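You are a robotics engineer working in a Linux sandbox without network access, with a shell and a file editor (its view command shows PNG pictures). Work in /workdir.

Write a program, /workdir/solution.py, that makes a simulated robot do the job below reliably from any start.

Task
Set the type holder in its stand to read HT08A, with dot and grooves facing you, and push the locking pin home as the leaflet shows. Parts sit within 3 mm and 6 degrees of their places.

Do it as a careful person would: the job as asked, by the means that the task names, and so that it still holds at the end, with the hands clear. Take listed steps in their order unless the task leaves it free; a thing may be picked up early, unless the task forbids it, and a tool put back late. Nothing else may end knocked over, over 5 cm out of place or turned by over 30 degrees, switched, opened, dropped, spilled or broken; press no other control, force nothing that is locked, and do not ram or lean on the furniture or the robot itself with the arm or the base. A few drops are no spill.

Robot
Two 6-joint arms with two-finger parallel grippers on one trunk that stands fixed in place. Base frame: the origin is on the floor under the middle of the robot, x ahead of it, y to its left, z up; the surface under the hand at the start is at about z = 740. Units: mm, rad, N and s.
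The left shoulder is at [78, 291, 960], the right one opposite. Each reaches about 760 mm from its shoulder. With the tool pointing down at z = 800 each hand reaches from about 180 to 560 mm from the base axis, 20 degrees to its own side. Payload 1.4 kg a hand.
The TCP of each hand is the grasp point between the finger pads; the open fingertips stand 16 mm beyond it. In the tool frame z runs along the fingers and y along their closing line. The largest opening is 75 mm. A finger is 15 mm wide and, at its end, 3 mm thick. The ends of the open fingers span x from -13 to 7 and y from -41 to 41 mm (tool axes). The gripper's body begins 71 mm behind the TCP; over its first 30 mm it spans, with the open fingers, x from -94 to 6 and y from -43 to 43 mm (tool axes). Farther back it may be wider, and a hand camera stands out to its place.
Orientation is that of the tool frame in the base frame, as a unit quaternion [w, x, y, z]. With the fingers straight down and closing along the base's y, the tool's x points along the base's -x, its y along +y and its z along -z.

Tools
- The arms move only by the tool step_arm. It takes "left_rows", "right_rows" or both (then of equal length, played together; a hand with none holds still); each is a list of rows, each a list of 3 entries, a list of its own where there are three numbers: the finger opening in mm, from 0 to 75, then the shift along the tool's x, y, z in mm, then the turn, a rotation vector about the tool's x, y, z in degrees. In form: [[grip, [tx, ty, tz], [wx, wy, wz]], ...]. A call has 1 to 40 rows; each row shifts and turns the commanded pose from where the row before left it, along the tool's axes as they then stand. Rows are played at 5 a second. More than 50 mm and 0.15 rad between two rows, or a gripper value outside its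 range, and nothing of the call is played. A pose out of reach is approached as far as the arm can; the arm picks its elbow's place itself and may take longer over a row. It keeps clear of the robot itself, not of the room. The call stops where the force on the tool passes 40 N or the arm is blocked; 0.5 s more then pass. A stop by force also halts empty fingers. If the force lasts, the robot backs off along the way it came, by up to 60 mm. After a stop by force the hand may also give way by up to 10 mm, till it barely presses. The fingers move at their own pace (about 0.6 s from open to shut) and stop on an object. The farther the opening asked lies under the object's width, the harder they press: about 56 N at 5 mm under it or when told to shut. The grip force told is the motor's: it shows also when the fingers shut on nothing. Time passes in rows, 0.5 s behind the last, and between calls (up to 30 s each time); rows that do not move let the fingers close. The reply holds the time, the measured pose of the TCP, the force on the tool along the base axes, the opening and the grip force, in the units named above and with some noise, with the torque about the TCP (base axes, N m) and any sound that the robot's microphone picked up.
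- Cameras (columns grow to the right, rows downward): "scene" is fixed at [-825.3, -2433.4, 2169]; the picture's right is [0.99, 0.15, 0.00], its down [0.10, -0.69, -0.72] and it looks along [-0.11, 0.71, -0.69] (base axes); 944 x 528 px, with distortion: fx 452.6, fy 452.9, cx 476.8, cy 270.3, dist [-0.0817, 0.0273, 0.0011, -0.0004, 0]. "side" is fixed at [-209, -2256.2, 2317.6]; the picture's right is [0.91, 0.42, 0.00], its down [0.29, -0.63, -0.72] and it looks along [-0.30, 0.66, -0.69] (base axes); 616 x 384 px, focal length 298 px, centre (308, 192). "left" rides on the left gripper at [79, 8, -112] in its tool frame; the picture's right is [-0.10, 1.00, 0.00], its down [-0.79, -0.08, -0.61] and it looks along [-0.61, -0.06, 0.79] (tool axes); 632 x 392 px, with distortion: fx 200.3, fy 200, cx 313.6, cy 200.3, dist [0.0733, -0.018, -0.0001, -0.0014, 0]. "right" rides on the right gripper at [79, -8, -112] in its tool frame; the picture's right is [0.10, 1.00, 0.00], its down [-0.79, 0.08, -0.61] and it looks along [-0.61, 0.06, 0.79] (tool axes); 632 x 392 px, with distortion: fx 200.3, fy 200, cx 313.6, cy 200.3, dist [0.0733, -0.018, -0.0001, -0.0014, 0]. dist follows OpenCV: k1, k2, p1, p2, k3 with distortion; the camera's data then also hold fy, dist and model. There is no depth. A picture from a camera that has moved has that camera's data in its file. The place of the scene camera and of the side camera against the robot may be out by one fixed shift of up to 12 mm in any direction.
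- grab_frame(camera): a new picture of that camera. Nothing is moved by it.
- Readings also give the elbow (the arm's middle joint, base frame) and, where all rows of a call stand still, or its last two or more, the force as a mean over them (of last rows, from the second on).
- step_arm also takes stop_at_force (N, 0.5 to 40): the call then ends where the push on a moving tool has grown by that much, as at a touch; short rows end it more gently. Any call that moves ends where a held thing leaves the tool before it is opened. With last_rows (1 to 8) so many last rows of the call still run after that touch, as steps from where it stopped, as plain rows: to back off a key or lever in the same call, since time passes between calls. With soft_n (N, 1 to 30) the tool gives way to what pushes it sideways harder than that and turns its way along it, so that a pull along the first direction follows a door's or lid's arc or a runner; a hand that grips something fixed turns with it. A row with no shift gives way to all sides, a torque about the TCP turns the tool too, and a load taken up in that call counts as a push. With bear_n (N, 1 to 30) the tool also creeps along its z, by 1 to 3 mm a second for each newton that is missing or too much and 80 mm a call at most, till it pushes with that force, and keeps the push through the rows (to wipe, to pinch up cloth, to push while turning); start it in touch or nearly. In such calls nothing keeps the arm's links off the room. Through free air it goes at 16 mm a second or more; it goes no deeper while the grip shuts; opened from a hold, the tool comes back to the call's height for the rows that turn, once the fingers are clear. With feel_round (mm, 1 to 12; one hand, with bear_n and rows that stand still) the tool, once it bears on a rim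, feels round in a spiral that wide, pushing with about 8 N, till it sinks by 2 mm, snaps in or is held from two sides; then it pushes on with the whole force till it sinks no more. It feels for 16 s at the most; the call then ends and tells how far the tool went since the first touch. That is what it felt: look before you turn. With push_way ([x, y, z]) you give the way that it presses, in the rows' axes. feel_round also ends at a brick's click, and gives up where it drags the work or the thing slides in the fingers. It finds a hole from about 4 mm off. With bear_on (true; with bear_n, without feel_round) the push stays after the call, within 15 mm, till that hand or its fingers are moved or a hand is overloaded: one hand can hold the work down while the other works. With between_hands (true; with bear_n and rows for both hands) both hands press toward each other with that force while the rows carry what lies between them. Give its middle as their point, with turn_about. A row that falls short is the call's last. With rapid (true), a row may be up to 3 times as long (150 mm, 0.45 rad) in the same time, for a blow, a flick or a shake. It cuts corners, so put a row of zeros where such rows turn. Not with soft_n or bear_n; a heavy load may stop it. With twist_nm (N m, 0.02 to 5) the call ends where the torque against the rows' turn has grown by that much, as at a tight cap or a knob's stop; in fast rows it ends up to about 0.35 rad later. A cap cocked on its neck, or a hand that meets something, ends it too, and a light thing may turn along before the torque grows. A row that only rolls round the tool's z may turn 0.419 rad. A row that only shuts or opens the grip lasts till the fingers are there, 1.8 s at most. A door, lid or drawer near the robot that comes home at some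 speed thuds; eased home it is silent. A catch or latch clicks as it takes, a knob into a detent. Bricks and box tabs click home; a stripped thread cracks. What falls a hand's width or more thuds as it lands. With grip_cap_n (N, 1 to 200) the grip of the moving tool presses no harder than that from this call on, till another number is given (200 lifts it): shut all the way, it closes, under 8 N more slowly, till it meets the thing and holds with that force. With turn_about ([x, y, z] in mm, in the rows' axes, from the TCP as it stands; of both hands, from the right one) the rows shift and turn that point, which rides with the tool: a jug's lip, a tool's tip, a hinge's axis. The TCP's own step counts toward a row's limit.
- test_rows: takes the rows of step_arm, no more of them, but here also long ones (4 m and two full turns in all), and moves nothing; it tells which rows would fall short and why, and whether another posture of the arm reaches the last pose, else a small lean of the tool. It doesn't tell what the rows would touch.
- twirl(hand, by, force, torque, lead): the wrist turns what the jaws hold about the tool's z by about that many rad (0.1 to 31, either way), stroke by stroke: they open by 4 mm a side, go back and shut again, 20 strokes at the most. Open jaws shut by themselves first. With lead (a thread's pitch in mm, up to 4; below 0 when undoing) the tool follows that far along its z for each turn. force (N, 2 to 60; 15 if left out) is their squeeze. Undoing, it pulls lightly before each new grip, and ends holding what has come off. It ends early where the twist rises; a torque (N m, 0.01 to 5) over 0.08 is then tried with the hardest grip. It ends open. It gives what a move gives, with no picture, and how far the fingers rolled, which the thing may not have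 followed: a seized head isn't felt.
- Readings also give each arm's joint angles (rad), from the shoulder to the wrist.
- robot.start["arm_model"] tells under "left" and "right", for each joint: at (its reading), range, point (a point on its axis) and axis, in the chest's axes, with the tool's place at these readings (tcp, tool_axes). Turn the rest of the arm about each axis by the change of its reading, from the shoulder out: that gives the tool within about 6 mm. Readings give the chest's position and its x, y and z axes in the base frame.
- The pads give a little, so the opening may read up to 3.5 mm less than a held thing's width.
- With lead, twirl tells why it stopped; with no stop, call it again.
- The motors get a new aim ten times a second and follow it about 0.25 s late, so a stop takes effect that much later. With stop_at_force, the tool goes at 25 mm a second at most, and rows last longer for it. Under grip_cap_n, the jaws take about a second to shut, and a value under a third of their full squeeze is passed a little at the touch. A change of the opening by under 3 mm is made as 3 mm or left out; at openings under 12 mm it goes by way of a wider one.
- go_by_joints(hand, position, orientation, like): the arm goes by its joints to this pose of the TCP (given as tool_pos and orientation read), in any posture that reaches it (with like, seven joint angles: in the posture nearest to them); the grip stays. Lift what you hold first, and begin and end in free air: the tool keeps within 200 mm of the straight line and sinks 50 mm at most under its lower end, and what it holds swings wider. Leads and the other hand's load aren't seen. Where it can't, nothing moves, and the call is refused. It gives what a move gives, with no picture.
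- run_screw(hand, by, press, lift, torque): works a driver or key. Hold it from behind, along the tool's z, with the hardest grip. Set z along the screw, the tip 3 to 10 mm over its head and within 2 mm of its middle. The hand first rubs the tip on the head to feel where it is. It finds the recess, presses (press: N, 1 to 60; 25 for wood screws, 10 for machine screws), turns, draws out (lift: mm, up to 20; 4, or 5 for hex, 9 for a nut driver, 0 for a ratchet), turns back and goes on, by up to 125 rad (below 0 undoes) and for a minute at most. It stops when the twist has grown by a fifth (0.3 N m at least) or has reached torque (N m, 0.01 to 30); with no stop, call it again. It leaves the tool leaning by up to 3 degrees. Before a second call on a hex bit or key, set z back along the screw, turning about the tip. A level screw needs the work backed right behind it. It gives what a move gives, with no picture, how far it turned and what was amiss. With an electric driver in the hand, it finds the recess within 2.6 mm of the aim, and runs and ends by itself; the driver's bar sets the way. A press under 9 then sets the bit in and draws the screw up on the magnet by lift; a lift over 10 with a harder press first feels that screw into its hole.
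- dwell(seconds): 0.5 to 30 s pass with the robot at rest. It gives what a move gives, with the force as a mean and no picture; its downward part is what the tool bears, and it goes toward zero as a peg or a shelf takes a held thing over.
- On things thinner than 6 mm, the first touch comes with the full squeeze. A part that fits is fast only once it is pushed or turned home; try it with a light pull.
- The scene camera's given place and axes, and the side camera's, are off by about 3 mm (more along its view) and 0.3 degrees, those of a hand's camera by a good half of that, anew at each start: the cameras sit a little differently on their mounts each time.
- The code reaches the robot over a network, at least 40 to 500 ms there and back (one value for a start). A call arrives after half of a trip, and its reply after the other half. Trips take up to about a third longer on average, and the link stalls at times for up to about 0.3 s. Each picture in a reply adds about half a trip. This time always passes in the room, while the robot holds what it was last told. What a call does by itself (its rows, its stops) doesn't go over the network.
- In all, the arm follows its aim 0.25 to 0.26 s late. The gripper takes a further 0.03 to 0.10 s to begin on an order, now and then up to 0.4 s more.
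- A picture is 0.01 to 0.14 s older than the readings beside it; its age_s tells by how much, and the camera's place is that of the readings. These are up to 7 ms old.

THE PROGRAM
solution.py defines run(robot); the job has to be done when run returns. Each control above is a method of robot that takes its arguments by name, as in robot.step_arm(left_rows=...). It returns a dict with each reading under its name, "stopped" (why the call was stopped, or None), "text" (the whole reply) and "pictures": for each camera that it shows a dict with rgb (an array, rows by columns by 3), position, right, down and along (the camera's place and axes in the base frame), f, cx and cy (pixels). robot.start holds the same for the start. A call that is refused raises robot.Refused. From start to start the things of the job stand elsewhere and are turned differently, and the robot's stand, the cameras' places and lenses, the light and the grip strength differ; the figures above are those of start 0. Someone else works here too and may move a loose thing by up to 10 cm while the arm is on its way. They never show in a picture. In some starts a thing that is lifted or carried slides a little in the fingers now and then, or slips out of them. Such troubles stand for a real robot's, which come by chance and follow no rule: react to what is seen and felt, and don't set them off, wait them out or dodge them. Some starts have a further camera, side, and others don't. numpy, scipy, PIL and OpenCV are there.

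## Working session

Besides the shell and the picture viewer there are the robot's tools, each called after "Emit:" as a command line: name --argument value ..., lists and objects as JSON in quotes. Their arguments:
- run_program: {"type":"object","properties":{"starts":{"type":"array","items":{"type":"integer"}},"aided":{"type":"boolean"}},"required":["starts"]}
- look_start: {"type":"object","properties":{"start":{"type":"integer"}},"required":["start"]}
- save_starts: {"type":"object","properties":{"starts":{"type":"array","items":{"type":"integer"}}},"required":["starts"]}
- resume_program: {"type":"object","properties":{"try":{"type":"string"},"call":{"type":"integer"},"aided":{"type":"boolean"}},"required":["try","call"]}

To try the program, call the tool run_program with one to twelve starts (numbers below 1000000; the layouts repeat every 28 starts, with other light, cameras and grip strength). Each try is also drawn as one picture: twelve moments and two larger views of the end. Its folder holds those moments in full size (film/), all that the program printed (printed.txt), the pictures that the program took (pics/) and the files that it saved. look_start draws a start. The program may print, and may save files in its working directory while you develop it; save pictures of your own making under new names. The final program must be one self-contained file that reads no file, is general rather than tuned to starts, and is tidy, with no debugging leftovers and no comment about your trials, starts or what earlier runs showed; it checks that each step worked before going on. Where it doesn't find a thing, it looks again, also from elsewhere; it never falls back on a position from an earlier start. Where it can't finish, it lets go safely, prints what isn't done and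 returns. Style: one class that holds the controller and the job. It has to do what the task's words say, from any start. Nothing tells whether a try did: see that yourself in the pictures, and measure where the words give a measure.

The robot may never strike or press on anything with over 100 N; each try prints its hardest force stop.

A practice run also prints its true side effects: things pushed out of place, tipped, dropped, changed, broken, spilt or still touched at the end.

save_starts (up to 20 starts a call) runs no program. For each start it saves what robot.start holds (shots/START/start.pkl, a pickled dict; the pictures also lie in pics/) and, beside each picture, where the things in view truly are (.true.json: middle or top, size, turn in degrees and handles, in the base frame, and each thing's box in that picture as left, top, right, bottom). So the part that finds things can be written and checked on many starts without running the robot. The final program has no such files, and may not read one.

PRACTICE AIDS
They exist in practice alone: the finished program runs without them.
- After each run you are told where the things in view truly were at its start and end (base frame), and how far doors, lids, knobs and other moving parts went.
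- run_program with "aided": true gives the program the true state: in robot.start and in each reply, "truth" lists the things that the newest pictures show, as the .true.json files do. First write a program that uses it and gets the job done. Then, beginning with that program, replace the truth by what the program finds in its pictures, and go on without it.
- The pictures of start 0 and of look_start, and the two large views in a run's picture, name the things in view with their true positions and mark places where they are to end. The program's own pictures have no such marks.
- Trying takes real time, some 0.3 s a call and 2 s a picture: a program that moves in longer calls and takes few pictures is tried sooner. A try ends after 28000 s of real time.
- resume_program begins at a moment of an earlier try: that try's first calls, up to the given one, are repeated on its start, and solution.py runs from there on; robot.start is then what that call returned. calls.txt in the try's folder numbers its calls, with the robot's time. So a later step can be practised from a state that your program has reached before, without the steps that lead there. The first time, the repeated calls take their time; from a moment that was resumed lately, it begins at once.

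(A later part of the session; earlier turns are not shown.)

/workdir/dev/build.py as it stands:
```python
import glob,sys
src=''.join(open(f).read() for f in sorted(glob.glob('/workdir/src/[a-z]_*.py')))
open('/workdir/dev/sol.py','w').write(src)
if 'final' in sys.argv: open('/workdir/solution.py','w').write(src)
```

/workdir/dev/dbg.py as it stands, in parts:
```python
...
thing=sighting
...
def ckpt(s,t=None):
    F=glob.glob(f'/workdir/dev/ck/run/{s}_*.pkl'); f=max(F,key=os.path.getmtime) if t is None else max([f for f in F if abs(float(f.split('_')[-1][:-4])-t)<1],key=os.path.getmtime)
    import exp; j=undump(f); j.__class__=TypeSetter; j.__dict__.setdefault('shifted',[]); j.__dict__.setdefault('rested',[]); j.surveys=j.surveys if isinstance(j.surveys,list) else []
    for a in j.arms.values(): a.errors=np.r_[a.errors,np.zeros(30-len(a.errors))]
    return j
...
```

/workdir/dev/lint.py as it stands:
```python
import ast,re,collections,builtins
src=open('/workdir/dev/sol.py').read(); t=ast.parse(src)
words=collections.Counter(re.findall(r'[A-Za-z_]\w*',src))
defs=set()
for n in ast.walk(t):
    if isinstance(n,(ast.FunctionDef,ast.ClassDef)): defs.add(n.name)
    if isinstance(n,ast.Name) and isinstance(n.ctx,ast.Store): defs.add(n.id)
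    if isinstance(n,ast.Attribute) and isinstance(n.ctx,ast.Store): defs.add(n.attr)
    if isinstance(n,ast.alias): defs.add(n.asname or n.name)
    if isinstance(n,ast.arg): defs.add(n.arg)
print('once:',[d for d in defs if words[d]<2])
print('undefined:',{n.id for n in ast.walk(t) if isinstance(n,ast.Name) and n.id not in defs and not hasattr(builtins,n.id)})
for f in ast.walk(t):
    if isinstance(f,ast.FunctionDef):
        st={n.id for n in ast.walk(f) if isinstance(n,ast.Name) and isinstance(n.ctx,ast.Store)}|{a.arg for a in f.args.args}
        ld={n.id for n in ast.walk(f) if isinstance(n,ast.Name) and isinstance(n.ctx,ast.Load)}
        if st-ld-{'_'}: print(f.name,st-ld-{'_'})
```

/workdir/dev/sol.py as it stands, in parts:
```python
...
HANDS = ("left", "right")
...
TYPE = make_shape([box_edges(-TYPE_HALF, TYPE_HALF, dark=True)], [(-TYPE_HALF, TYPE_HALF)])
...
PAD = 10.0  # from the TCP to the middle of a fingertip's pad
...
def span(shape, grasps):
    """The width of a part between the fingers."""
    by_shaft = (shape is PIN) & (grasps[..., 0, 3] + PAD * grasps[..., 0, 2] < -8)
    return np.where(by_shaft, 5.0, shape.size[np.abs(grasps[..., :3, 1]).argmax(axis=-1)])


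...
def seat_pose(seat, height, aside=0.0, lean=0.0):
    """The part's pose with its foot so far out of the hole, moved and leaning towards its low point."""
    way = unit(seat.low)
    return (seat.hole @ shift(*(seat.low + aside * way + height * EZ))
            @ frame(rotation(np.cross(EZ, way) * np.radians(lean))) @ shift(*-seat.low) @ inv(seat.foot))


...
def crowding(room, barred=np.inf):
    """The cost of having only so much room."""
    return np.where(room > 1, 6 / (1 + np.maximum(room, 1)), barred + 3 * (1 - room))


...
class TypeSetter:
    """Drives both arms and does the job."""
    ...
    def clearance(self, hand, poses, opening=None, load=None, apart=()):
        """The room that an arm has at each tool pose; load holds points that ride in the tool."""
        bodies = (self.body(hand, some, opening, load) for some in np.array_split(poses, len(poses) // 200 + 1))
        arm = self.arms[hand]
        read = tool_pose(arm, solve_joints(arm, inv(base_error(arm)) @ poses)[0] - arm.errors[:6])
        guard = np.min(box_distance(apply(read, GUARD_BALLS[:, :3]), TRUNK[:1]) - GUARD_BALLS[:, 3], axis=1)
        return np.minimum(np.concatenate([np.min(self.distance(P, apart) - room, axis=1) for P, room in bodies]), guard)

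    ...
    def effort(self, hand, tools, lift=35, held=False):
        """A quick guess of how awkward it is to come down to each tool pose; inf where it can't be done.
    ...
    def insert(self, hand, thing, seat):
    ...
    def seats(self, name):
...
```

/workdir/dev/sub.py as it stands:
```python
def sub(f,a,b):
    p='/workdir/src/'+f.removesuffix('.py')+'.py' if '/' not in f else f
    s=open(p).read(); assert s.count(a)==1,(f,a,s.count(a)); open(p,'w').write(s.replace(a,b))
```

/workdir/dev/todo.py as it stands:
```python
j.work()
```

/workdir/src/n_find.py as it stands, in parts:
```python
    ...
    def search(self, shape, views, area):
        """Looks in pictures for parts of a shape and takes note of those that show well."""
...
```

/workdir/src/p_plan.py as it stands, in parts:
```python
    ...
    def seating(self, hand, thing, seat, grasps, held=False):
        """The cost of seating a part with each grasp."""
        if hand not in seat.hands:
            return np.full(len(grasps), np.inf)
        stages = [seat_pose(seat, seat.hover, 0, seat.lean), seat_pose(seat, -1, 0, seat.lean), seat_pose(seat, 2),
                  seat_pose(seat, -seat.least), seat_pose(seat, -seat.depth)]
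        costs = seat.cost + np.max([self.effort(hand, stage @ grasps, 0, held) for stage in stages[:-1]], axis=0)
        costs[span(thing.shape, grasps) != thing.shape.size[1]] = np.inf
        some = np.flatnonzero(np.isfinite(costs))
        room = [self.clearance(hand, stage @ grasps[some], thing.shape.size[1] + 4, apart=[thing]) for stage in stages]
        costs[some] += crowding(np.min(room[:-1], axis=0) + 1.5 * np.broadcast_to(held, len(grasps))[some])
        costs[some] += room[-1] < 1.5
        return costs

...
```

```bash
cd /workdir; cat dev/dbg.py; cat dev/exp.py; ls /tmp/t*.py; cat L S E; ls -d runs/* 2>/dev/null | tail -20; ls
```

```text
import sys,pickle,time,os
sys.path.insert(0,'/workdir/dev')
from sol import *
np.set_printoptions(precision=2,suppress=True,linewidth=190)
DOWN=ry(180)
class Logged:
    def __init__(s,r): s.r=r; s.start=r.start; s.log=[('start',{},r.start)]; s.Refused=r.Refused
    def __getattr__(s,n):
        def f(**kw):
            o=getattr(s.r,n)(**kw); s.log.append((n,kw,o)); return o
        return f
    def save(s): pickle.dump(s.log,open('log.pkl','wb'))
class Fake:
    class Refused(Exception): pass
    def __init__(s,L): s.start=L[0][2]
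    def grab_frame(s,camera): return s.next
def load(run):
    import glob
    d=glob.glob(f'/workdir/runs/{int(run):03d}_*')[0] if str(run).isdigit() else run
    L=pickle.load(open(d+'/log.pkl','rb'))
    if L[0][2].get('clock',0)>0: L[0]=('start',{},pickle.load(open('/workdir/shots/%d/start.pkl'%int(d.split('start')[-1]),'rb')))
    r=Fake(L); j=TypeSetter(r); j.dir=d; j.L=L
    return j
def views(j,upto=None):
    j.views=[]
    for i,(n,kw,o) in enumerate(j.L[1:],1):
        if 'clock' in o: j.note(o)
        if n=='grab_frame':
            j.robot.next=o; v=TypeSetter.look(j,kw['camera']); v.call=i; v.truth=o.get('truth'); j.views.append(v)
            if upto and len(j.views)>=upto: break
    return j.views
def showcal(j):
    for h,a in j.arms.items():
        p=a.errors; print(h,'off',np.degrees(p[:6]),'mount',p[6:9],np.degrees(p[9:12]),'sag',np.degrees(p[12:18]),'back',np.degrees(p[18:24]),'base',p[24:27],np.degrees(p[27:29]))
def grid(ims,cols=3,out='/workdir/pics/m.png'):
    ims=[np.dstack([i]*3) if i.ndim==2 else i for i in ims]
    rows=[ims[i:i+cols] for i in range(0,len(ims),cols)]
    rows=[np.hstack([np.pad(i,((0,max(j.shape[0] for j in r)-i.shape[0]),(0,3),(0,0))) for i in r]) for r in rows if r]
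    W=max(r.shape[1] for r in rows); cv2.imwrite(out,np.vstack([np.pad(r,((0,3),(0,W-r.shape[1]),(0,0))) for r in rows])[...,::-1].astype(np.uint8))
def euler(M): return Rotation.from_matrix(M[:3,:3]).as_euler('xyz',True)
def draw(v,things,size=460,pad=14,gain=1.,dots=True,centre=None,others=()):
    U=[project(v,outline(detailed(t),t.pose,v,[o for o in [*things,*others] if o is not t])[0]) for t in things]
    A=project(v,np.vstack([apply(t.pose,t.shape.skin) for t in (things if centre is None else [centre])])); A=A[A[:,0]>-900]
    if not len(A): return np.zeros((size,size,3),np.uint8)
    c=(A.min(0)+A.max(0))/2;h=(A.max(0)-A.min(0)).max()/2+pad; s=size/2/h
    W=np.array([[s,0,s*(h-c[0])],[0,s,s*(h-c[1])]]);im=cv2.warpAffine(v.rgb,W,(size,size),flags=cv2.INTER_CUBIC)
    im=np.clip(255*(im/255.*gain)**(0.8 if gain>1 else 1),0,255).astype(np.uint8)
    if dots:
      for u,col in zip(U,[(0,255,0),(255,255,0),(255,0,255),(0,255,255)]*9):
        for p in u@W[:,:2].T+W[:,2]: cv2.circle(im,tuple(int(x) for x in p*16),12,col,-1,cv2.LINE_AA,4)
    return im
thing=sighting
def seterr(j,f='/workdir/dev/err11.pkl'):
    for h,(e,hue) in pickle.load(open(f,'rb')).items(): j.arms[h].errors=e; j.arms[h].hue=hue
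    return j
def ps(M): return f'{M[:3,3]} {euler(M)}'
import glob
SETS={int(d.split('start')[-1]):d for d in sorted(glob.glob('/workdir/runs/01[789]_*')) if os.path.exists(d+'/log.pkl') and os.path.getsize(d+'/log.pkl')>1e7}
NAMES={'figure eight type':'8','figure zero type':'0','type holder':'holder','locking pin':'pin',**{f'letter {c} type':c.upper() for c in 'ahtvmx'}}
def dataset(s,fresh=False):
    j=load(SETS[s]); V=views(j); f=f'/workdir/dev/ck/cal{s}.pkl'
    if fresh or not os.path.exists(f):
        t=time.time(); j.calibrate(V)
        pickle.dump(({h:(a.errors,a.hue) for h,a in j.arms.items()},[v.scatter for v in V]),open(f,'wb'))
    E,S=pickle.load(open(f,'rb'))
    for h,(e,hue) in E.items(): j.arms[h].errors=e; j.arms[h].hue=hue
    for v,sc in zip(V,S): v.scatter=sc; place_view(j.arms[v.hand],v); mark_table(v,j.arms[v.hand].hue)
    j.T={NAMES.get(t['name'],t['name']):t for v in V for t in v.truth}
    return j,V
PAL=np.array([(0,0,60),(200,200,200),(200,120,40),(0,0,0),(255,255,0),(255,0,0),(0,140,255),(0,200,0)],np.uint8)
def topimg(a,lo,hi,k=2.2):
    im=cv2.applyColorMap(np.clip((a[::-1,::-1]-lo)/(hi-lo)*255,0,255).astype(np.uint8),cv2.COLORMAP_TURBO)[...,::-1]
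    return cv2.resize(im,None,fx=k,fy=k,interpolation=cv2.INTER_NEAREST)
def tilt(M): return np.degrees(np.arccos(np.clip(M[2,2],-1,1)))
def nearest(j,p):
    n=min(j.T,key=lambda n:norm(np.array(j.T[n]['centre'])-p)); return n,np.round(p-j.T[n]['centre'],1)
def basics(s,fresh=False):
    j,V=dataset(s); f=f'/workdir/dev/ck/bas{s}.pkl'; W=vote(V); solid,ext=hull(W)
    if fresh or not os.path.exists(f):
        st=find_fixture(STAND,V,solid,ext,25); H=find_holder(V,solid,ext,[st]); P=find_pin(V,W,ext,[st,H]); pickle.dump([t.pose for t in (st,H,P)],open(f,'wb'))
    B=[thing(sh,p) for sh,p in zip((STAND,HOLDER,PIN),pickle.load(open(f,'rb')))]
    return j,V,W,solid,ext,B

def stocked(s,fresh=False):
    f=f'/workdir/dev/ck/stock{s}.pkl'
    if fresh or not os.path.exists(f):
        j,V=dataset(s); j.survey=lambda: V; j.calibrate=lambda v: None; t=time.time(); j.take_stock(); print('stock',round(time.time()-t,1))
        del j.survey,j.calibrate,j.views,j.L; j.robot=None; j.reply={k:v for k,v in j.reply.items() if k!='pictures'}; dump(j,f)
    return undump(f)
SHAPES=dict(TYPE=TYPE,HOLDER=HOLDER,STAND=STAND,PIN=PIN,TYPE_BLOCK=TYPE_BLOCK,HOLDER_BLOCK=HOLDER_BLOCK)
def dump(o,f):
    class P(pickle.Pickler):
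        def persistent_id(s,x): return next((k for k,v in SHAPES.items() if v is x),None)
    with open(f,'wb') as h: P(h).dump(o)
def undump(f):
    class U(pickle.Unpickler):
        def persistent_load(s,k): return SHAPES[k]
    return U(open(f,'rb')).load()
def gdesc(G): return f"{G[:3,3]+PAD*G[:3,2]} x{G[:3,0].round(1)} z{G[:3,2].round(1)}"
def ckpt(s,t=None):
    F=glob.glob(f'/workdir/dev/ck/run/{s}_*.pkl'); f=max(F,key=os.path.getmtime) if t is None else max([f for f in F if abs(float(f.split('_')[-1][:-4])-t)<1],key=os.path.getmtime)
    import exp; j=undump(f); j.__class__=TypeSetter; j.__dict__.setdefault('shifted',[]); j.__dict__.setdefault('rested',[]); j.surveys=j.surveys if isinstance(j.surveys,list) else []
    for a in j.arms.values(): a.errors=np.r_[a.errors,np.zeros(30-len(a.errors))]
    return j
def why(j,T):
    for h in HANDS:
        G=T.shape.grasps; e=j.effort(h,T.pose@G); k=np.isfinite(e); out=[h,'effort',k.sum()]
        if k.any():
            t=T.pose@G[k]; P,r=j.body(h,t,round(T.shape.size[1]+8),None); d=j.distance(P,[T])-r; b=d.min(1).argmax()
            out+=['best room',d[b].min().round(1),'at',P[b,d[b].argmin()],'room only',(room_distance(j.room,P)-r).min(1).max().round(1),'access',np.isfinite(j.access(h,T,T.pose,G)[0]).sum()]
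        print(*out)

def to_rays(lens, uv):
    target = (np.asarray(uv, float) - lens.centre) / lens.f
    xy = target.copy()
    for _ in range(8):
        xy += 0.9 * (target - np.stack(distort(lens, xy[..., 0], xy[..., 1]), axis=-1))
    return np.concatenate([xy, np.ones(xy.shape[:-1] + (1,))], axis=-1)


def rays(view, uv):
    return unit(to_rays(view.lens, uv) @ view.pose[:3, :3].T)


def at_height(view, uv, z):
    d = rays(view, uv)
    return view.pose[:3, 3] + d * ((z - view.pose[2, 3]) / np.minimum(d[..., 2], -1e-3))[..., None]



def repic(j,d,names,widths):
    """Rebuilds views from a run's pictures; names holds one picture of each hand."""
    import json
    P={}
    for n in names:
        p=json.load(open(f'{d}/pics/{n}.json')); p['rgb']=cv2.imread(f'{d}/pics/{n}.png')[...,::-1].copy(); h=n.split('_')[1]; P[h]=p
        a=j.arms[h]; a.q=solve_joints(a,camera_pose(p)@inv(a.mount))[0]; j.reply[h+'_width']=widths[h]
    j.robot=Record(grab_frame=lambda camera:{'pictures':P})
    return [j.look(n.split('_')[1]) for n in names]
from dbg import *
import traceback,warnings; warnings.filterwarnings("ignore","Gimbal")
class Counted:
    def __init__(s,r,n=0): s.r=r; s.start=r.start; s.n=n; s.Refused=r.Refused; s.T={}
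    def __getattr__(s,n):
        def f(**kw):
            s.n+=1; o=getattr(s.r,n)(**kw); s.last=o
            if n=='grab_frame' and o.get('truth'): s.T={NAMES.get(t['name'],t['name']):t for t in o['truth']}
            if n=='test_rows' and ('short' in o['text'] and 'no row' not in o['text'].lower()): print('   test_rows',o['text'][:200].replace(chr(10),' | '))
            if o.get('stopped'): print('   !! stopped',o['stopped'],'call',s.n)
            return o
        return f
def f1(v): return '['+' '.join(f'{x:.1f}' for x in v)+']'
KEEP=False
class X(TypeSetter):
    before=None
    def say(s,*a): print(f'[{s.robot.n} t{s.reply["clock"]:.0f}]',*a,file=LOG,flush=True)
    def advance(s,name):
        s.ck(name); return super().advance(name)
    def ck(s,name):
        r=s.robot; s.robot=None; s.n0=r.n; rep=s.reply; s.reply={k:v for k,v in rep.items() if k not in('pictures','truth')}
        dump(s,f'/workdir/dev/ck/run/{os.getcwd().split("start")[-1]}_{rep["clock"]:.1f}.pkl'); s.robot=r
        s.say('== CK',name)
    def take_stock(s):
        if s.room: return
        super().take_stock(); s.say('stock',' '.join(f'{n}:{t.agreement:.2f}'+('' if t.sure else '?') for n,t in s.parts.items()),'unread',len(s.unread()),'stand',ps(s.stand.pose))
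    def lay_down(s,h): s.say('!! lay_down'); super().lay_down(h)
    def best_plan(s,T,seats,only=None):
        p=super().best_plan(T,seats,only)
        if p: s.say('plan',T.name,p.hand,f'c{p.cost:.1f} o{p.opening:.0f}'+(f' SKEW{p.skew.round()}' if np.isfinite(p.opening) and np.any(p.skew) else ''),gdesc(p.grasp),f'low {f1(p.seat.low)}' if p.seat else 'rest '+(ps(p.rest) if p.rest is not None else 'ANY'))
        else: s.say('plan NONE',T.name,ps(T.pose))
        return p
    def shot(s,tag,views,things,centre=None,keep=False):
        if KEEP or keep: dump(Record(views=[Record(**{k:x for k,x in v.__dict__.items() if k in('pose','lens','rgb','clear','hand')}) for v in views],things=things,others=s.others(*things),truth=s.robot.T.get(things[0].name),before=X.before,hue={h:a.hue for h,a in s.arms.items()},tools={h:s.tool(h) for h in HANDS},stand=s.stand.pose),f'{s.robot.n:03d}_{tag}.pkl')
        grid([draw(v,things,size=400,centre=centre or things[0],pad=22,others=s.others(*things),dots=tag!='insp',gain=1.6 if tag=='insp' else 1) for v in views],3,f'{s.robot.n:03d}_{tag}.png')
    def check_place(s,hand,T,reach):
        X.before=b=T.pose
        try: return super().check_place(hand,T,reach)
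        finally: s.shot('place',[X.seen],[T]); s.say('  place',f1(twist_between(X.seen.reckoned@inv(s.arms[hand].mount),X.seen.pose@inv(s.arms[hand].mount))*[1,1,1,57,57,57]),f'a{T.agreement:.2f} n{T.samples:.0f}',f1(twist_between(b,T.pose)*[1,1,1,57,57,57]))
    all=[]; log=None
    def look(s,hand): s.__class__.seen=super().look(hand); X.all=X.all[-3:]+[s.seen]; X.log is not None and X.log.append(s.seen); return s.seen
    def two_views(s,*a):
        V=super().two_views(*a); X.V=V
        if len(V)<2: s.say('  ONE VIEW'); s.keep('oneview',a)
        return V
    def keep(s,tag,extra=None):
        r=s.robot; s.robot=None; s.reply={k:v for k,v in s.reply.items() if k not in('pictures','truth')}
        dump((s,extra),f'{r.n:03d}_{tag}.pkl'); s.robot=r
    def measure_grip(s,hand,points,axis,anchored,*a):
        T=s.arms[hand].held; b=T.grip; X.before=T.pose; g=super().measure_grip(hand,points,axis,anchored,*a)
        s.say('  grip',f'w{s.opening(hand)} a{T.agreement:.2f}','anch',*[f'{getattr(v,"agreement",0):.2f}' for v in X.V],'slip',f1(twist_between(b,T.grip)*[1,1,1,57,57,57]),'corr',f1(twist_between(T.grip,g)*[1,1,1,57,57,57]))
        T.pose=s.tool(hand)@g; s.shot('grip',X.V,[T]+(s.fixed if anchored else []))
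        if T.shape is TYPE or T.agreement<0.42:
            dump(Record(views=[Record(**{k:x for k,x in v.__dict__.items() if k in('pose','lens','rgb','clear','hand','trusted')}) for v in X.V],thing=T,before=b,others=s.others(),mount=true_mount(s.arms[hand]),anchored=anchored,again=bool(a and a[0]),width=s.opening(hand)),f'{s.robot.n:03d}_mg.pkl')
        return g
    seat=None
    def play(s,hand,aims):
        try: super().play(hand,aims)
        except Trouble: s.say('PLAY',ps(aims[-1]),s.reply['stopped'],[l for l in s.reply['text'].split(chr(10)) if 'reach' in l],s.arm_gap(hand,[s.tool(hand)])); raise
    def renew_aim(s,hand):
        a=s.arms[hand]; was=a.astray; t=s.tool(hand); super().renew_aim(hand)
        if was: s.say('  !! renew',not a.astray,f1(twist_between(t,s.tool(hand))*[1,1,1,57,57,57]))
    def follow(s,hand,poses,force=np.zeros(3),*a,**k):
        super().follow(hand,poses,force,*a,**k); T=s.arms[hand].held
        if sys._getframe(1).f_code.co_name=='push': s.say('    push',len(poses),f1(force),f1(sys._getframe(2).f_locals['tip']()[:3,3]),s.reply[hand+'_ft_force'])
        if X.seat and T and np.any(force):
            g=sys._getframe(2).f_locals.get('grip',T.grip); P=inv(X.seat.hole)@s.tool(hand)@g@X.seat.foot
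            X.stages.append(f1(apply(P,X.seat.low)-X.seat.low)+f'{np.array(s.reply[hand+"_ft_force"])@X.seat.hole[:3,2]:.0f}')
    def lead_in(s,hand,T,seat,grip):
        X.stages=[]; X.seat=seat; ok=None
        try: ok=super().lead_in(hand,T,seat,grip); return ok
        finally: s.say('  lead',ok,' '.join(X.stages).replace('  ',' ').replace('[ ','[')); X.seat=None
    def let_go(s,hand):
        T=s.arms[hand].held; f=sys._getframe(1)
        if f.f_code.co_name=='set_down': s.say('  down',f.f_locals['depth'],f"{s.tool(hand)[2,3]-f.f_locals['tool'][2,3]:.1f}")
        super().let_go(hand)
    def find_bore(s,hand,seat,grip):
        n=s.robot.n; ok=super().find_bore(hand,seat,grip); s.say('  bore',ok is not None,'calls',s.robot.n-n,f1((inv(seat.hole)@s.tool(hand)@grip@seat.foot)[:3,3])); return ok
    def drive(s,hand,seat,grip):
        n=s.robot.n; super().drive(hand,seat,grip); s.say('  drive calls',s.robot.n-n,f1((inv(seat.hole)@s.tool(hand)@grip@seat.foot)[:3,3]))
    def check_seat(s,T,seat,views):
        X.all=list(views)
        try: super().check_seat(T,seat,views)
        finally:
            t=s.robot.T.get(T.name); s.say('  seat',f'a{T.agreement:.2f}',[round(float(v.agreement),2) for v in X.all],f1(twist_between(seat_pose(seat,-seat.depth),T.pose)*[1,1,1,57,57,57]),t and (t['centre'],t['yaw'],t['tilt']) or '')
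            s.shot('seat',X.all,[T]+[o for o in s.fixed if o is not T])
    def find(s,name):
        super().find(name); s.say('  find',name,name in s.parts and ps(s.parts[name].pose),'unread',len(s.unread()))
    def inspect(s,T):
        X.log=[]; r=super().inspect(T); V=X.log; X.log=None
        if V:
            s.shot('insp',V,[T],keep=True); s.say('  elev',[int(np.degrees(np.arcsin(unit(v.pose[:3,3]-T.pose[:3,3])[2]))) for v in V],[int(norm(v.pose[:3,3]-T.pose[:3,3])) for v in V])
        s.say('  inspect',T.name,r,f'a{T.agreement:.2f} e{getattr(T,"evidence",0):.0f}',ps(T.pose)); return r
    def attempt(s,action,*a):
        def logged(*a):
            try: return action(*a)
            except Trouble as e: s.say('!!',e); raise
            except Exception: s.say('!!!! EXC'); traceback.print_exc(file=LOG); raise
        if action==s.recover:
            try: logged()
            except Exception: pass
        else: super().attempt(logged,*a)
def run(robot):
    global T0,LOG; T0=time.time(); LOG=open('log.txt','w'); out=sys.stdout; sys.stdout=open('prints.txt','w') if 'work' in open('/workdir/dev/todo.py').read() else LOG
    if robot.start.get('clock',0)>0:
        F=glob.glob(f'/workdir/dev/ck/run/{os.getcwd().split("start")[-1]}_*.pkl'); c=robot.start['clock']; gap=lambda f:abs(float(f.split('_')[-1][:-4])-c)
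        best=min(map(gap,F)); f=max([f for f in F if gap(f)<best+1.5],key=os.path.getmtime); print('resume',c,f)
        j=undump(f); j.__dict__.setdefault('shifted',[]); j.__dict__.setdefault('rested',[]); j.surveys=j.surveys if isinstance(j.surveys,list) else []; j.robot=Counted(robot,j.n0); j.note(robot.start); [(a.masks.clear(),a.__dict__.setdefault('stops',0),a.__dict__.setdefault('astray',False),a.__dict__.setdefault('ends',arm_geometry(robot.start['arm_model'][h] if 'arm_model' in robot.start else pickle.load(open('/workdir/shots/0/start.pkl','rb'))['arm_model'][h]).ends)) for h,a in j.arms.items()]
    else: j=X(Counted(robot))
    try: exec(open('/workdir/dev/todo.py').read(),{**globals(),'j':j})
    except Exception: traceback.print_exc(file=LOG)
    j.say('end',round(time.time()-T0)); sys.stdout=out
/tmp/t1.py
/tmp/t2.py
/tmp/t3.py
/tmp/t6.py
/tmp/t7.py
/tmp/tint.py
#!/bin/bash
# L start [regex] [run]
cd /workdir; d=$(ls -d runs/${3:-}*_start$1 | tail -1); echo $d; cut -c1-175 $d/log.txt | grep -v '^ *[~^]*$' | grep -E "${2:-.}"
#!/bin/bash
# summary of a run: S start [lines]
./L $1 'stock|!!|rest|NONE|False|find|inspect|end|Error' | cut -c1-${3:-125} | sed -E 's/\] x\[.*\] z\[[^]]*\]/]/' | awk '{k=$0; sub(/^\[[^]]*\]/,"",k); if(c[k]++<1) print}' | head -${2:-22}
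#!/bin/bash
# troubles of the newest runs at these starts
for s in "$@"; do d=$(ls -d runs/*_start$s | tail -1); echo "$s: $(grep -v "!! stopped" $d/prints.txt | sed -E "s/stopped in row [0-9]+ \([a-z]+ hand\): //" | cut -c1-70 | sort | uniq -c | sed -E 's/^ +//' | tr '\n' ';') $(grep -c EXC $d/log.txt) exc"; done
runs/082_start30
runs/082_start31
runs/082_start32
runs/083_start32
runs/084_start32
runs/085_start32
runs/086_start33
runs/086_start34
runs/086_start36
runs/086_start37
runs/087_start30
runs/088_start30
runs/089_start38
runs/089_start39
runs/089_start40
runs/089_start41
runs/090_start42
runs/090_start43
runs/090_start44
runs/090_start45
E
L
S
dev
mont.py
pics
runs
shots
solution.py
src
start0
summ.py
```

```bash
cd /workdir; ./L 44 'CK T|plan T|lead|didn' | head -30; cat /tmp/t1.py; cat src/d_shape.py | sed -n 100,287p
```

```text
runs/090_start44
[137 t282]   lead True [-0.4 0.9 -4.6]-2 [0.6 -0.2 -7.0]-4 [0.8 -1.4 -10.7]-5 [0.3 -0.5 -18.7]-4 [1.5 -1.6 -39.2]5
[172 t349]   lead True [-6.3 1.8 -3.0]6 [1.6 -0.3 -4.9]-1 [2.7 -0.9 -8.0]1 [1.1 -0.5 -12.7]1 [1.0 -0.0 -19.9]9
[180 t364] == CK T
[180 t364] plan T left c14.6 o30 [-3.  0.  0.] x[ 1.  -0.   0.2] z[ 0.2 -0.  -1. ] low [7.0 -7.0 0.0]
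[203 t413]   lead False [-1.5 2.3 0.3]10 [1.1 -5.5 -1.2]-0 [8.8 -6.9 1.6]5
[204 t416] !! the type T didn't go in
[205 t418] == CK T
[205 t418] plan T left c8.1 oinf [-4.86 -0.43 -0.64] x[ 1.  -0.   0.2] z[ 0.2  0.  -1. ] low [7.0 -7.0 0.0]
[225 t455]   lead False [-3.1 2.8 -3.0]3 [0.8 -0.9 -4.9]-1 [10.3 -2.2 -0.6]7
[226 t459] !! the type T didn't go in
[227 t462] == CK T
[227 t462] plan T left c15.3 oinf [-5.04 -0.47 -1.67] x[ 1.  -0.   0.2] z[ 0.2  0.  -1. ] low [7.0 -7.0 0.0]
[245 t496]   lead False [-4.1 4.3 -1.2]1 [2.2 -1.9 -1.1]4 [9.1 -2.4 2.3]5
[246 t500] !! the type T didn't go in
[247 t502] == CK T
[247 t502] plan T left c16.2 oinf [-5.23 -0.48 -1.96] x[ 1.  -0.   0.2] z[ 0.2  0.  -1. ] rest [520.  320.  761.5] [ 0.  0. 90.]
[262 t533] == CK T
[262 t533] plan T left c7.8 o30 [ 3.  0. 15.] x[-0.9  0.  -0.3] z[ 0.3  0.  -0.9] low [7.0 -7.0 0.0]
[285 t587]   lead True [-5.1 3.5 -3.0]4 [1.0 -0.6 -4.4]-1 [2.1 -1.1 -7.7]-0 [1.1 -0.3 -15.0]1 [0.6 -0.3 -20.0]3
[320 t667]   lead True [-4.7 1.4 -4.1]6 [0.4 -0.3 -6.2]-1 [1.6 -1.6 -9.2]-1 [0.0 -0.5 -13.4]-1 [-0.2 -0.3 -17.4]1
[361 t745]   lead True [-4.3 3.3 -2.1]3 [-1.2 -0.6 -4.6]1 [1.3 1.2 -6.5]-0 [-0.1 0.2 -13.0]3 [-0.5 0.2 -19.3]9
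[397 t813]   lead True [-2.9 2.6 -3.4]4 [-1.1 -1.4 -5.8]1 [1.2 1.1 -7.6]-2 [0.8 0.1 -17.1]-1 [0.7 -0.3 -20.6]7
import sys; sys.path.insert(0,'/workdir/dev')
from dbg import *
import re,json
d='runs/090_start42'
print(json.load(open(d+'/pics/231_left.json')).keys())
t=float(re.findall(r't(\d+)\] == CK T',open(d+'/log.txt').read())[1])
j=ckpt(42,t); T=j.parts['T']; g0=T.grip; ims=[]
for names in (['231_left','232_right'],['252_left','253_right'],['268_left','269_right']):
    V=repic(j,d,names,dict(left=12.9,right=75))
    for v in V: anchor(v,j.fixed,j.others(*j.fixed))
    tool=V[0].pose@inv(true_mount(j.arms['left'])); shape=detailed(T); others=j.others()
    x,z,pitch=lattice(range(-20,21,2),range(-20,31,2),range(-180,180,4)).T
    S=shift(x,0,z+PAD)@ry(pitch)@shift(z=-PAD); slid=S@g0
    k=box_distance(apply(inv(slid),[PAD*EZ])[:,0],shape.boxes)<7; slid=tool@slid[k]
    t0=time.time(); sc=edge_score(shape.sketch,slid,V,1); print(len(slid),time.time()-t0)
    F=[]
    for P in [tool@g0,*distinct(slid,sc,14,shape.boxes[0],5)]:
        s=sighting(shape,P)
        for r in ((4,3,2,2,1.5),(2,1.5,1.5)): refit(s,V,spread((3,.7,3),(.7,4,.7),tool),others=others,reaches=r,wobble=.3)
        F.append(s); print(round(s.agreement,2),int(s.samples),(twist_between(g0,inv(tool)@s.pose)*[1,1,1,57,57,57]).round()[[0,2,4]],end='; ')
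    b=max(F,key=lambda s:s.agreement); ims+=[draw(v,[b],size=300,pad=25,others=others,gain=1.5) for v in V]; print()
grid(ims,2)
HOLDER, STAND, PIN = holder_shape(), stand_shape(), pin_shape()
TYPE_BLOCK, HOLDER_BLOCK = block_shape(176, 84, 16), block_shape(68, 68, 38)


def behind(P, eye, boxes):
    """Which points a box hides from the eye."""
    way = eye - P
    way = np.where(np.abs(way) < 1e-6, 1e-6, way)
    a, b = (boxes[:, None, 0] + 0.3 - P) / way, (boxes[:, None, 1] - 0.3 - P) / way
    enter, leave = np.minimum(a, b).max(axis=2), np.maximum(a, b).min(axis=2)
    return np.any((leave > np.maximum(enter, 0)) & (enter < 1), axis=0)


def in_sight(view, P, others):
    seen = lookup(view.clear, project(view, P)) > 0
    for other in others:
        back = inv(other.pose)
        seen &= ~behind(apply(back, P), apply(back, view.pose[:3, 3]), other.shape.hiding)
    return seen


def facing(edges, eye):
    """Which edge samples show to the eye(s); those of a dark thing only on its outline."""
    toward = unit(eye[..., None, :] - edges[:, 0])
    first, second = np.sum(toward * edges[:, 2], axis=-1), np.sum(toward * edges[:, 3], axis=-1)
    outline_only = edges[:, 4].any(axis=1) & np.any(edges[:, 2] != edges[:, 3], axis=1)
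    return np.where(outline_only, first * second < 0, np.maximum(first, second) > 0.12)


def outline(shape, pose, view, others=()):
    """Points, directions and darker sides of the edges that a view shows, in the base frame."""
    eye = apply(inv(pose), view.pose[:3, 3])
    edges = [shape.edges[facing(shape.edges, eye)]]
    for a, b, radius, dark in shape.rods:
        axis = edge(a, b, EZ, EZ, gap=3.0 if dark < 1 else 1.3)
        across = eye - a - axis[0, 1] * ((eye - a) @ axis[0, 1])
        near = min(radius / norm(across), 1)
        for side in (-1, 1):
            out = near * unit(across) + side * np.sqrt(1 - near ** 2) * np.cross(axis[0, 1], unit(across))
            edges.append(axis + np.outer((radius, 0, 0, 0, -dark), out))
    edges = np.vstack(edges)
    edges = edges[~behind(edges[:, 0], eye, shape.hiding)]
    P = apply(pose, edges[:, 0])
    seen = in_sight(view, P, others)
    return P[seen], edges[seen, 1] @ pose[:3, :3].T, edges[seen, 4] @ pose[:3, :3].T


def silhouette(view, things, grow=0):
    mask = np.zeros_like(view.clear)
    for thing in things:
        for box in thing.shape.boxes:
            fill_hull(mask, project(view, apply(thing.pose, box_skin(*box, 30.0))))
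    return dilate(mask, 2 * grow + 1)


# ---------------------------------------------------------------- fitting shapes to pictures

DARK_SIDE = np.array([(0.6, 0.6, 0.6), (0.6, 0.6, -1.2)])  # a dark thing has less light or, if it shines, less yellow


def add_edges(view):
    """The picture's grain, and its edge directions as doubled angles, sharp and blurred."""
    view.smooth = blur(view.rgb, 0.6)
    view.grain = 3 + 3 * np.median(norm(view.smooth[:170:2, 2::2] - view.smooth[:170:2, 1:-1:2]))
    dv, du = np.gradient(view.smooth, axis=(0, 1))
    uu, vv, uv = (np.sum(a * b, axis=2) for a, b in ((du, du), (dv, dv), (du, dv)))
    power = uu + vv
    field = np.dstack([vv - uu, -2 * uv]) / (np.maximum(power, 2 * blur(power, 1.5)) + view.grain ** 2)[..., None]
    field = (field * view.clear[..., None]).astype(np.float32)
    view.fields = [field, blur(field, 1.5)]


def fit_for(shape, views):
    """The views to fit a shape in. For the pin they show blue over red: brass dark, steel light and no shadows."""
    if shape is not PIN:
        return views
    for view in views:
        if view.tinted is None:
            smooth = blur(view.rgb, 0.7) + 5
            view.tinted = Record(lens=view.lens, clear=view.clear,
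                                 rgb=np.dstack([150 * np.minimum(smooth[..., 2] / smooth[..., 0], 1.3)] * 3))
            add_edges(view.tinted)
        view.tinted.pose = view.pose
    return [view.tinted for view in views]


def doubled(along):
    along = unit(along)
    return np.stack([along[..., 0] ** 2 - along[..., 1] ** 2, 2 * along[..., 0] * along[..., 1]], axis=-1)


def outlines(things, view, others=()):
    parts = [outline(detailed(t), t.pose, view, [o for o in (*things, *others) if o is not t]) for t in things]
    return [np.vstack(column) for column in zip(*parts)]


def best_offset(things, views, offsets, others=()):
    """The offset that lays the things' edges best on those of the pictures."""
    total = np.zeros(len(offsets))
    for view in views:
        P, directions, _ = outlines(things, view, others)
        if len(P):
            along = doubled(project(view, P + 0.5 * directions) - project(view, P))
            total += np.sum(sample(view.fields[0], project(view, P + offsets[:, None])) * along, axis=(1, 2))
    return offsets[np.argmax(total * (1 - 0.15 * (norm(offsets) / norm(offsets).max()) ** 2))]


def across_view(view, point, reach, step=0.7):
    """Offsets of a point at right angles to the line of sight."""
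    sight = unit(point - view.pose[:3, 3])
    u = unit(np.cross(sight, view.pose[:3, 0]))
    steps = np.arange(-round(reach / step), round(reach / step) + 1) * step
    return lattice(steps, steps) @ np.array([u, np.cross(sight, u)])


def find_edges(view, P, directions, darker, reach):
    """For each sample: the picture's normal, the way along it to the edge, the edge's weight."""
    uv = project(view, P)
    along = unit(project(view, P + 0.5 * directions) - uv)
    normal = along[:, ::-1] * [-1, 1]
    steps = np.arange(-reach - 1, reach + 1.01, 0.5)
    across = uv[:, None] + normal[:, None] * steps[:, None]
    profile = sum(sample(view.smooth, across + k * along[:, None], cv2.INTER_CUBIC) for k in (-0.7, 0.7)) / 2
    slope = profile[:, 2:] - profile[:, :-2]
    sense = np.sign(np.sum((project(view, P + darker) - uv) * normal, axis=1))[:, None]
    darkening = np.max(-sense[..., None] * slope @ DARK_SIDE.T, axis=2, initial=0)
    strength = np.where(darker.any(axis=1)[:, None], darkening, norm(slope))
    inner, steps = strength[:, 1:-1], steps[2:-2]
    peaks = (inner >= strength[:, :-2]) & (inner > strength[:, 2:])
    merit = peaks * inner / (inner + 2 * view.grain) * np.exp(-(steps / reach) ** 2)
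    best, rows = merit.argmax(axis=1), np.arange(len(P))
    peak = strength[rows, best + 1]
    offset = steps[best] + np.clip(0.5 * peak_offset(strength[rows, best], peak, strength[rows, best + 2]), -0.3, 0.3)
    return normal, offset, (merit.max(axis=1) > 0) * peak ** 2 / (peak ** 2 + view.grain ** 2)


def spread(move, degrees, axes=np.eye(4)):
    """The information matrix of a pose known within so many mm and degrees along some axes."""
    R = np.kron(np.eye(2), axes[:3, :3])
    return R @ np.diag(1 / np.r_[np.ones(3) * move, np.ones(3) * np.radians(degrees)] ** 2) @ R.T


LOOSE, RESTING = spread(10, 12), spread((10, 10, 0.5), (0.3, 0.3, 12))


def fit(things, views, prior=LOOSE, start=(0, 0, 0), reaches=(4, 3, 2, 2, 1.5, 1.5), others=(), wobble=0.5):
    """The twist that lays things, moved as one, on the pictures' edges; the share and number of edge samples.

    wobble is the expected shift (pixels) of each picture as a whole."""
    x, agreement = np.r_[start, 0.0, 0.0, 0.0], 0.0
    for reach in reaches:
        H, g = prior, -prior @ x
        moved = twisted(things[0].pose, x)
        placed = [sighting(detailed(t), moved @ inv(things[0].pose) @ t.pose) for t in things]
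        agreeing, total = 0.0, 10.0
        for view in views:
            P, directions, darker = outlines(placed, view, others)
            if len(P) < 6:
                continue
            normal, offset, weight = find_edges(view, P, directions, darker, reach)
            agreeing, total = agreeing + np.sum(weight * np.exp(-offset ** 2)), total + len(P)
            uv = project(view, P)
            slope = np.stack([np.sum((project(view, P + 0.5 * d) - uv) * normal, axis=1) * 2 for d in np.eye(3)], 1)
            J = np.c_[slope, np.cross(P - moved[:3, 3], slope), normal]
            weight = weight / (1 + (offset / (0.3 * reach)) ** 2) / 0.6 ** 2
            A, b = J.T @ (weight[:, None] * J), J.T @ (weight * offset)
            own = A[:6, 6:] @ np.linalg.inv(A[6:, 6:] + np.eye(2) / wobble ** 2)
            H, g = H + A[:6, :6] - own @ A[6:, :6], g + b[:6] - own @ b[6:]
        x, agreement = x + np.linalg.solve(H, g), agreeing / total
    return x, agreement, total


def refit(thing, views, prior=LOOSE, offsets=None, others=(), **options):
    views = fit_for(thing.shape, views)
    start = (0, 0, 0) if offsets is None else best_offset([thing], views, offsets, others)
    x, thing.agreement, thing.samples = fit([thing], views, prior, start, others=others, **options)
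    thing.pose = twisted(thing.pose, x)
    return thing


def anchor(view, things, others=()):
    """Corrects a view's place by things whose places are known; gives whether they showed well enough."""
    start = best_offset(things, [view], across_view(view, things[0].pose[:3, 3], 8), others)
    x, view.agreement, samples = fit(things, [view], spread(2, 0.4), start, (2, 2, 1.5, 1.5), others, wobble=0.01)
    if view.agreement < 0.25 or samples < 70:
        return False
    view.pose = things[0].pose @ inv(twisted(things[0].pose, x)) @ view.pose
    return True
```

```bash
cd /workdir; cat > /tmp/t4.py <<'EOF'
import sys; sys.path.insert(0,'/workdir/dev')
from dbg import *
def seating2(self, hand, thing, seat, grasps, held=False):
    if hand not in seat.hands:
        return np.full(len(grasps), np.inf)
    stages = [seat_pose(seat, seat.hover, 0, seat.lean), seat_pose(seat, -1, 0, seat.lean), seat_pose(seat, 2),
              seat_pose(seat, -seat.least), seat_pose(seat, -seat.depth)]
    costs = seat.cost + np.max([self.effort(hand, stage @ grasps, 0, held) for stage in stages[:-1]], axis=0)
    costs[span(thing.shape, grasps) != thing.shape.size[1]] = np.inf
    some = np.flatnonzero(np.isfinite(costs))
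    stages.insert(2, seat_pose(seat, -3, 0, seat.lean / 2))
    room = np.min([[self.clearance(hand, stage @ grasps[some], thing.shape.size[1] + play, apart=[thing]) for stage in stages] for play in (-1,4)],axis=0)
    costs[some] += crowding(np.min(room[:-1], axis=0) + 1.5 * np.broadcast_to(held, len(grasps))[some])
    costs[some] += room[-1] < 1.5
    return costs
import re
L=open('runs/090_start44/log.txt').read()
for name in 'HT08A':
    t=float(re.findall(r't(\d+)\] == CK '+name+r'\n',L)[0]); j=ckpt(44,t); T=j.parts[name]; G=TYPE.grasps
    for f in (TypeSetter.seating,seating2):
        t0=time.time(); W=np.array([[f(j,h,T,s,G) for h in HANDS] for s in j.seats(name)]); 
        B=(W+TYPE.costs).min(0)
        print(name,f.__name__,round(time.time()-t0,1),np.isfinite(B).sum(1),B.min(1),(B<B.min()+3).sum(1))
    k=np.isfinite(B).any(0); c=G[k,:3,3]+PAD*G[k,:3,2]
    print({int(z):int(n) for z,n in zip(*np.unique(c[:,2].round(),return_counts=True))})
EOF
python3 /tmp/t4.py
```

```text
H seating 1.1 [242  68] [3.47 4.33] [196  42]
H seating2 2.7 [242  68] [3.47 4.33] [196  42]
{0: 55, 6: 54, 11: 53, 15: 52, 18: 51}
T seating 1.2 [98 30] [4.74 6.06] [52 14]
T seating2 2.8 [54 26] [4.77 6.12] [37  8]
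{0: 5, 6: 8, 11: 15, 15: 24, 18: 28}
0 seating 1.3 [77 30] [4.82 6.09] [40 14]
0 seating2 3.1 [52 26] [4.85 6.15] [26  8]
{0: 5, 6: 7, 11: 14, 15: 23, 18: 29}
8 seating 1.3 [55 33] [4.98 6.13] [33 16]
8 seating2 3.0 [35 28] [5.61 6.23] [29 17]
{0: 5, 6: 6, 11: 12, 15: 18, 18: 22}
A seating 1.1 [46 45] [5.37 5.33] [37 31]
A seating2 2.4 [33 37] [5.88 5.38] [28 23]
{0: 5, 6: 7, 11: 14, 15: 21, 18: 23}
```

```bash
cd /workdir; python3 - <<'EOF'
import sys; sys.path.insert(0,'dev')
from sub import sub
sub('src/p_plan.py','''        stages = [seat_pose(seat, seat.hover, 0, seat.lean), seat_pose(seat, -1, 0, seat.lean), seat_pose(seat, 2),
                  seat_pose(seat, -seat.least), seat_pose(seat, -seat.depth)]
''','''        stages = [seat_pose(seat, height, 0, share * seat.lean)
                  for height, share in ((seat.hover, 1), (-1, 1), (-3, 0.5), (2, 0), (-seat.least, 0), (-seat.depth, 0))]
''')
sub('src/p_plan.py','''        room = [self.clearance(hand, stage @ grasps[some], thing.shape.size[1] + 4, apart=[thing]) for stage in stages]
''','''        room = np.min([[self.clearance(hand, stage @ grasps[some], thing.shape.size[1] + play, apart=[thing])
                        for stage in stages] for play in (-1, 4)], axis=0)
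''')
EOF
python3 - <<'EOF'
import glob,re,numpy as np
R=[]
for d in sorted(glob.glob('/workdir/runs/0[6-9]*')):
    try: L=open(d+'/log.txt').read().split('\n')
    except: continue
    name=None;last=[]
    for l in L:
        m=re.search(r'plan (\S+) ',l)
        if m: name=m.group(1); last=[]
        m=re.search(r'grip w\S+ a([\d.]+)',l)
        if m: last.append(float(m.group(1)))
        m=re.search(r'lead (True|False)',l)
        if m and name not in('holder','pin') and len(last)>=2: R.append((last[-2],last[-1],m.group(1)=='True',d[14:],l[:12],name))
A=np.array([r[:3] for r in R]); print(len(A))
for lo,hi in ((0,.3),(.3,.36),(.36,.42),(.42,.48),(.48,.55),(.55,1)):
    k=(A[:,1]>=lo)&(A[:,1]<hi); print(lo,hi,k.sum(),(1-A[k,2]).sum())
for r in R:
    if not r[2] or r[1]<.42: print(r)
EOF
sed -n 1,166p src/n_find.py | grep -n "def look_at" ; grep -n "def look_at" -A42 src/n_find.py
```

```text
284
0 0.3 4 3.0
0.3 0.36 7 1.0
0.36 0.42 13 1.0
0.42 0.48 22 3.0
0.48 0.55 63 11.0
0.55 1 175 15.0
(0.49, 0.53, False, '061_start14', '[169 t311]  ', 'T')
(0.48, 0.54, False, '061_start14', '[187 t338]  ', 'T')
(0.49, 0.56, False, '061_start14', '[205 t367]  ', 'T')
(0.5, 0.53, False, '061_start14', '[220 t392]  ', 'T')
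(0.49, 0.55, False, '061_start14', '[234 t417]  ', 'T')
(0.75, 0.65, False, '061_start7', '[448 t882]  ', 'A')
(0.26, 0.29, True, '061_start8', '[148 t289]  ', 'H')
(0.68, 0.71, False, '061_start8', '[349 t668]  ', '8')
(0.67, 0.58, False, '061_start8', '[405 t763]  ', 'A')
(0.65, 0.61, False, '061_start8', '[423 t792]  ', 'A')
(0.64, 0.7, False, '062_start1', '[1039 t2062]', '8')
(0.23, 0.26, False, '062_start5', '[588 t1279] ', 'T')
(0.5, 0.46, False, '062_start5', '[607 t1320] ', 'T')
(0.42, 0.38, True, '062_start5', '[873 t1887] ', '0')
(0.49, 0.52, False, '062_start9', '[854 t1692] ', '0')
(0.58, 0.53, False, '062_start9', '[872 t1724] ', '0')
(0.59, 0.54, False, '062_start9', '[887 t1753] ', '0')
(0.6, 0.52, False, '062_start9', '[902 t1782] ', '0')
(0.53, 0.5, False, '062_start9', '[1191 t2333]', '8')
(0.6, 0.58, False, '062_start9', '[1210 t2365]', '8')
(0.67, 0.65, False, '062_start9', '[1229 t2397]', '8')
(0.52, 0.51, False, '062_start9', '[1473 t2871]', 'A')
(0.57, 0.47, False, '062_start9', '[1491 t2904]', 'A')
(0.46, 0.5, False, '064_start5', '[229 t532]  ', '0')
(0.46, 0.31, True, '064_start5', '[264 t605]  ', '0')
(0.49, 0.44, False, '067_start10', '[457 t858]  ', '8')
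(0.7, 0.73, False, '067_start12', '[163 t318]  ', 'H')
(0.8, 0.77, False, '067_start12', '[181 t349]  ', 'H')
(0.44, 0.29, False, '067_start12', '[431 t842]  ', '8')
(0.44, 0.41, True, '067_start12', '[451 t876]  ', '8')
(0.5, 0.34, True, '071_start17', '[373 t780]  ', '8')
(0.72, 0.62, False, '071_start20', '[285 t689]  ', 'T')
(0.5, 0.4, True, '071_start20', '[427 t998]  ', '8')
(0.53, 0.41, True, '072_start22', '[393 t712]  ', '0')
(0.41, 0.49, False, '078_start23', '[282 t618]  ', '8')
(0.51, 0.34, True, '078_start23', '[304 t662]  ', '8')
(0.6, 0.38, True, '079_start26', '[173 t349]  ', 'T')
(0.47, 0.33, True, '081_start49', '[307 t712]  ', 'A')
(0.5, 0.36, True, '082_start30', '[248 t482]  ', '8')
(0.41, 0.39, True, '082_start31', '[383 t844]  ', '8')
(0.45, 0.31, True, '084_start32', '[156 t332]  ', 'H')
(0.38, 0.33, True, '084_start32', '[296 t622]  ', '8')
(0.58, 0.38, True, '086_start37', '[154 t305]  ', 'H')
(0.44, 0.36, True, '086_start37', '[299 t558]  ', '8')
(0.48, 0.4, True, '089_start40', '[316 t741]  ', '8')
(0.54, 0.33, False, '090_start42', '[208 t392]  ', 'T')
(0.59, 0.36, False, '090_start42', '[227 t424]  ', 'T')
(0.35, 0.28, False, '090_start42', '[247 t458]  ', 'T')
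(0.54, 0.41, True, '090_start43', '[210 t393]  ', '0')
(0.61, 0.63, False, '090_start44', '[203 t413]  ', 'T')
(0.65, 0.56, False, '090_start44', '[225 t455]  ', 'T')
(0.6, 0.6, False, '090_start44', '[245 t496]  ', 'T')
(0.54, 0.39, True, '090_start45', '[441 t875]  ', '8')
4:    def look_at(self, hand, points, liking, reach=(175, 215, 270, 330, 400)):
4:    def look_at(self, hand, points, liking, reach=(175, 215, 270, 330, 400)):
5-        """A picture of the points from the free place whose line of sight is liked best, or None."""
6-        arm, points, here = self.arms[hand], np.array(points), self.tool(hand)
7-        targets = apply(arm.mount, (np.array(reach)[:, None, None] * SIGHTS).reshape(-1, 3))
8-        poses = (shift(*points.mean(axis=0)) @ OUTLOOKS[:, None] @ shift(*-targets.T)).reshape(-1, 4, 4)
9-        poses = np.concatenate([[here], poses[solve_joints(arm, poses)[1] > 0.12]])
10-        sights = (poses @ arm.mount)[:, :3, 3] - points.mean(axis=0)
11-        merits = (liking(unit(sights)) - np.maximum(norm(sights), reach[0]) / 700 - angle_between(poses, here) / 1500
12-                  - norm(poses[:, :3, 3] - here[:3, 3]) / 4000 + 0.1 * (np.arange(len(poses)) == 0))
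13-        order, tried = np.argsort(-merits), 0
14-        things = [thing for thing in self.others()
15-                  if box_distance(apply(inv(thing.pose), points), thing.shape.boxes).min() > 0]
16-        for some in np.array_split(order, len(order) // 60 + 1):
17-            for i in some[(self.clearance(hand, poses[some]) > 18) & (self.arm_gap(hand, poses[some]) > 33)]:
18-                view = Record(lens=arm.lens, pose=poses[i] @ true_mount(arm))
19-                view.clear = erode(self.clear_pixels(hand, view), 9)
20-                ray = points.mean(axis=0) + np.outer(np.arange(25, 150, 5), unit(sights[i]))
21-                barred = self.room and room_distance(self.room, ray).min() <= 0
22-                if in_sight(view, points, things).all() and not barred:
23-                    if i == 0 or self.travel(hand, poses[i]):
24-                        return self.look(hand)
25-                    tried += 1
26-                    if tried > 3:
27-                        return None
28-        return None
29-
30-    def look_from(self, points, direction, reach=(175, 215, 270)):
31-        """A picture of the points from about this direction, by the free hand that is better placed."""
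32-        middle, free = np.mean(points, axis=0), [hand for hand in HANDS if not self.arms[hand].held]
33-
34-        def nearest_sight(hand):
35-            arm = self.arms[hand]
36-            poses = shift(*middle) @ OUTLOOKS @ shift(*-apply(arm.mount, reach[0] * EZ))
37-            sights = unit((poses @ arm.mount)[:, :3, 3] - middle) @ direction
38-            return np.max(sights * (solve_joints(arm, poses)[1] > 0.12)) - norm(self.tool(hand)[:3, 3] - middle) / 4000
39-
40-        for hand in sorted(free, key=nearest_sight, reverse=True):
41-            other = other_hand(hand)
42-            if other in free and norm(self.tool(other)[:2, 3] - middle[:2]) < 250:
43-                self.travel(other, PARKED[other][0])
44-            view = self.look_at(hand, points, lambda sights: 2 * sights @ direction, reach)
45-            if view:
46-                return view
```

```bash
cd /workdir; python3 dev/build.py; python3 dev/lint.py; awk 'length>120{print FILENAME": "FNR}' src/*.py; cat solution.py; cat dev/todo.py
```

```text
once: ['run', 'UNSEEN']
undefined: {'trouble', 'mishap'}
src/p_plan.py: 62
import sys
sys.path.insert(0,'/workdir/dev')
from exp import run
j.work()
```

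```bash
cd /workdir; python3 - <<'EOF'
import sys; sys.path.insert(0,'dev')
from sub import sub
sub('src/p_plan.py','''        stages = [seat_pose(seat, height, 0, share * seat.lean)
                  for height, share in ((seat.hover, 1), (-1, 1), (-3, 0.5), (2, 0), (-seat.least, 0), (-seat.depth, 0))]
''','''        stages = [seat_pose(seat, height, 0, share * seat.lean) for height, share
                  in ((seat.hover, 1), (-1, 1), (-3, 0.5), (2, 0), (-seat.least, 0), (-seat.depth, 0))]
''')
EOF
python3 dev/build.py; awk 'length>120{print FILENAME": "FNR}' src/*.py
```

```text
(no output)
```

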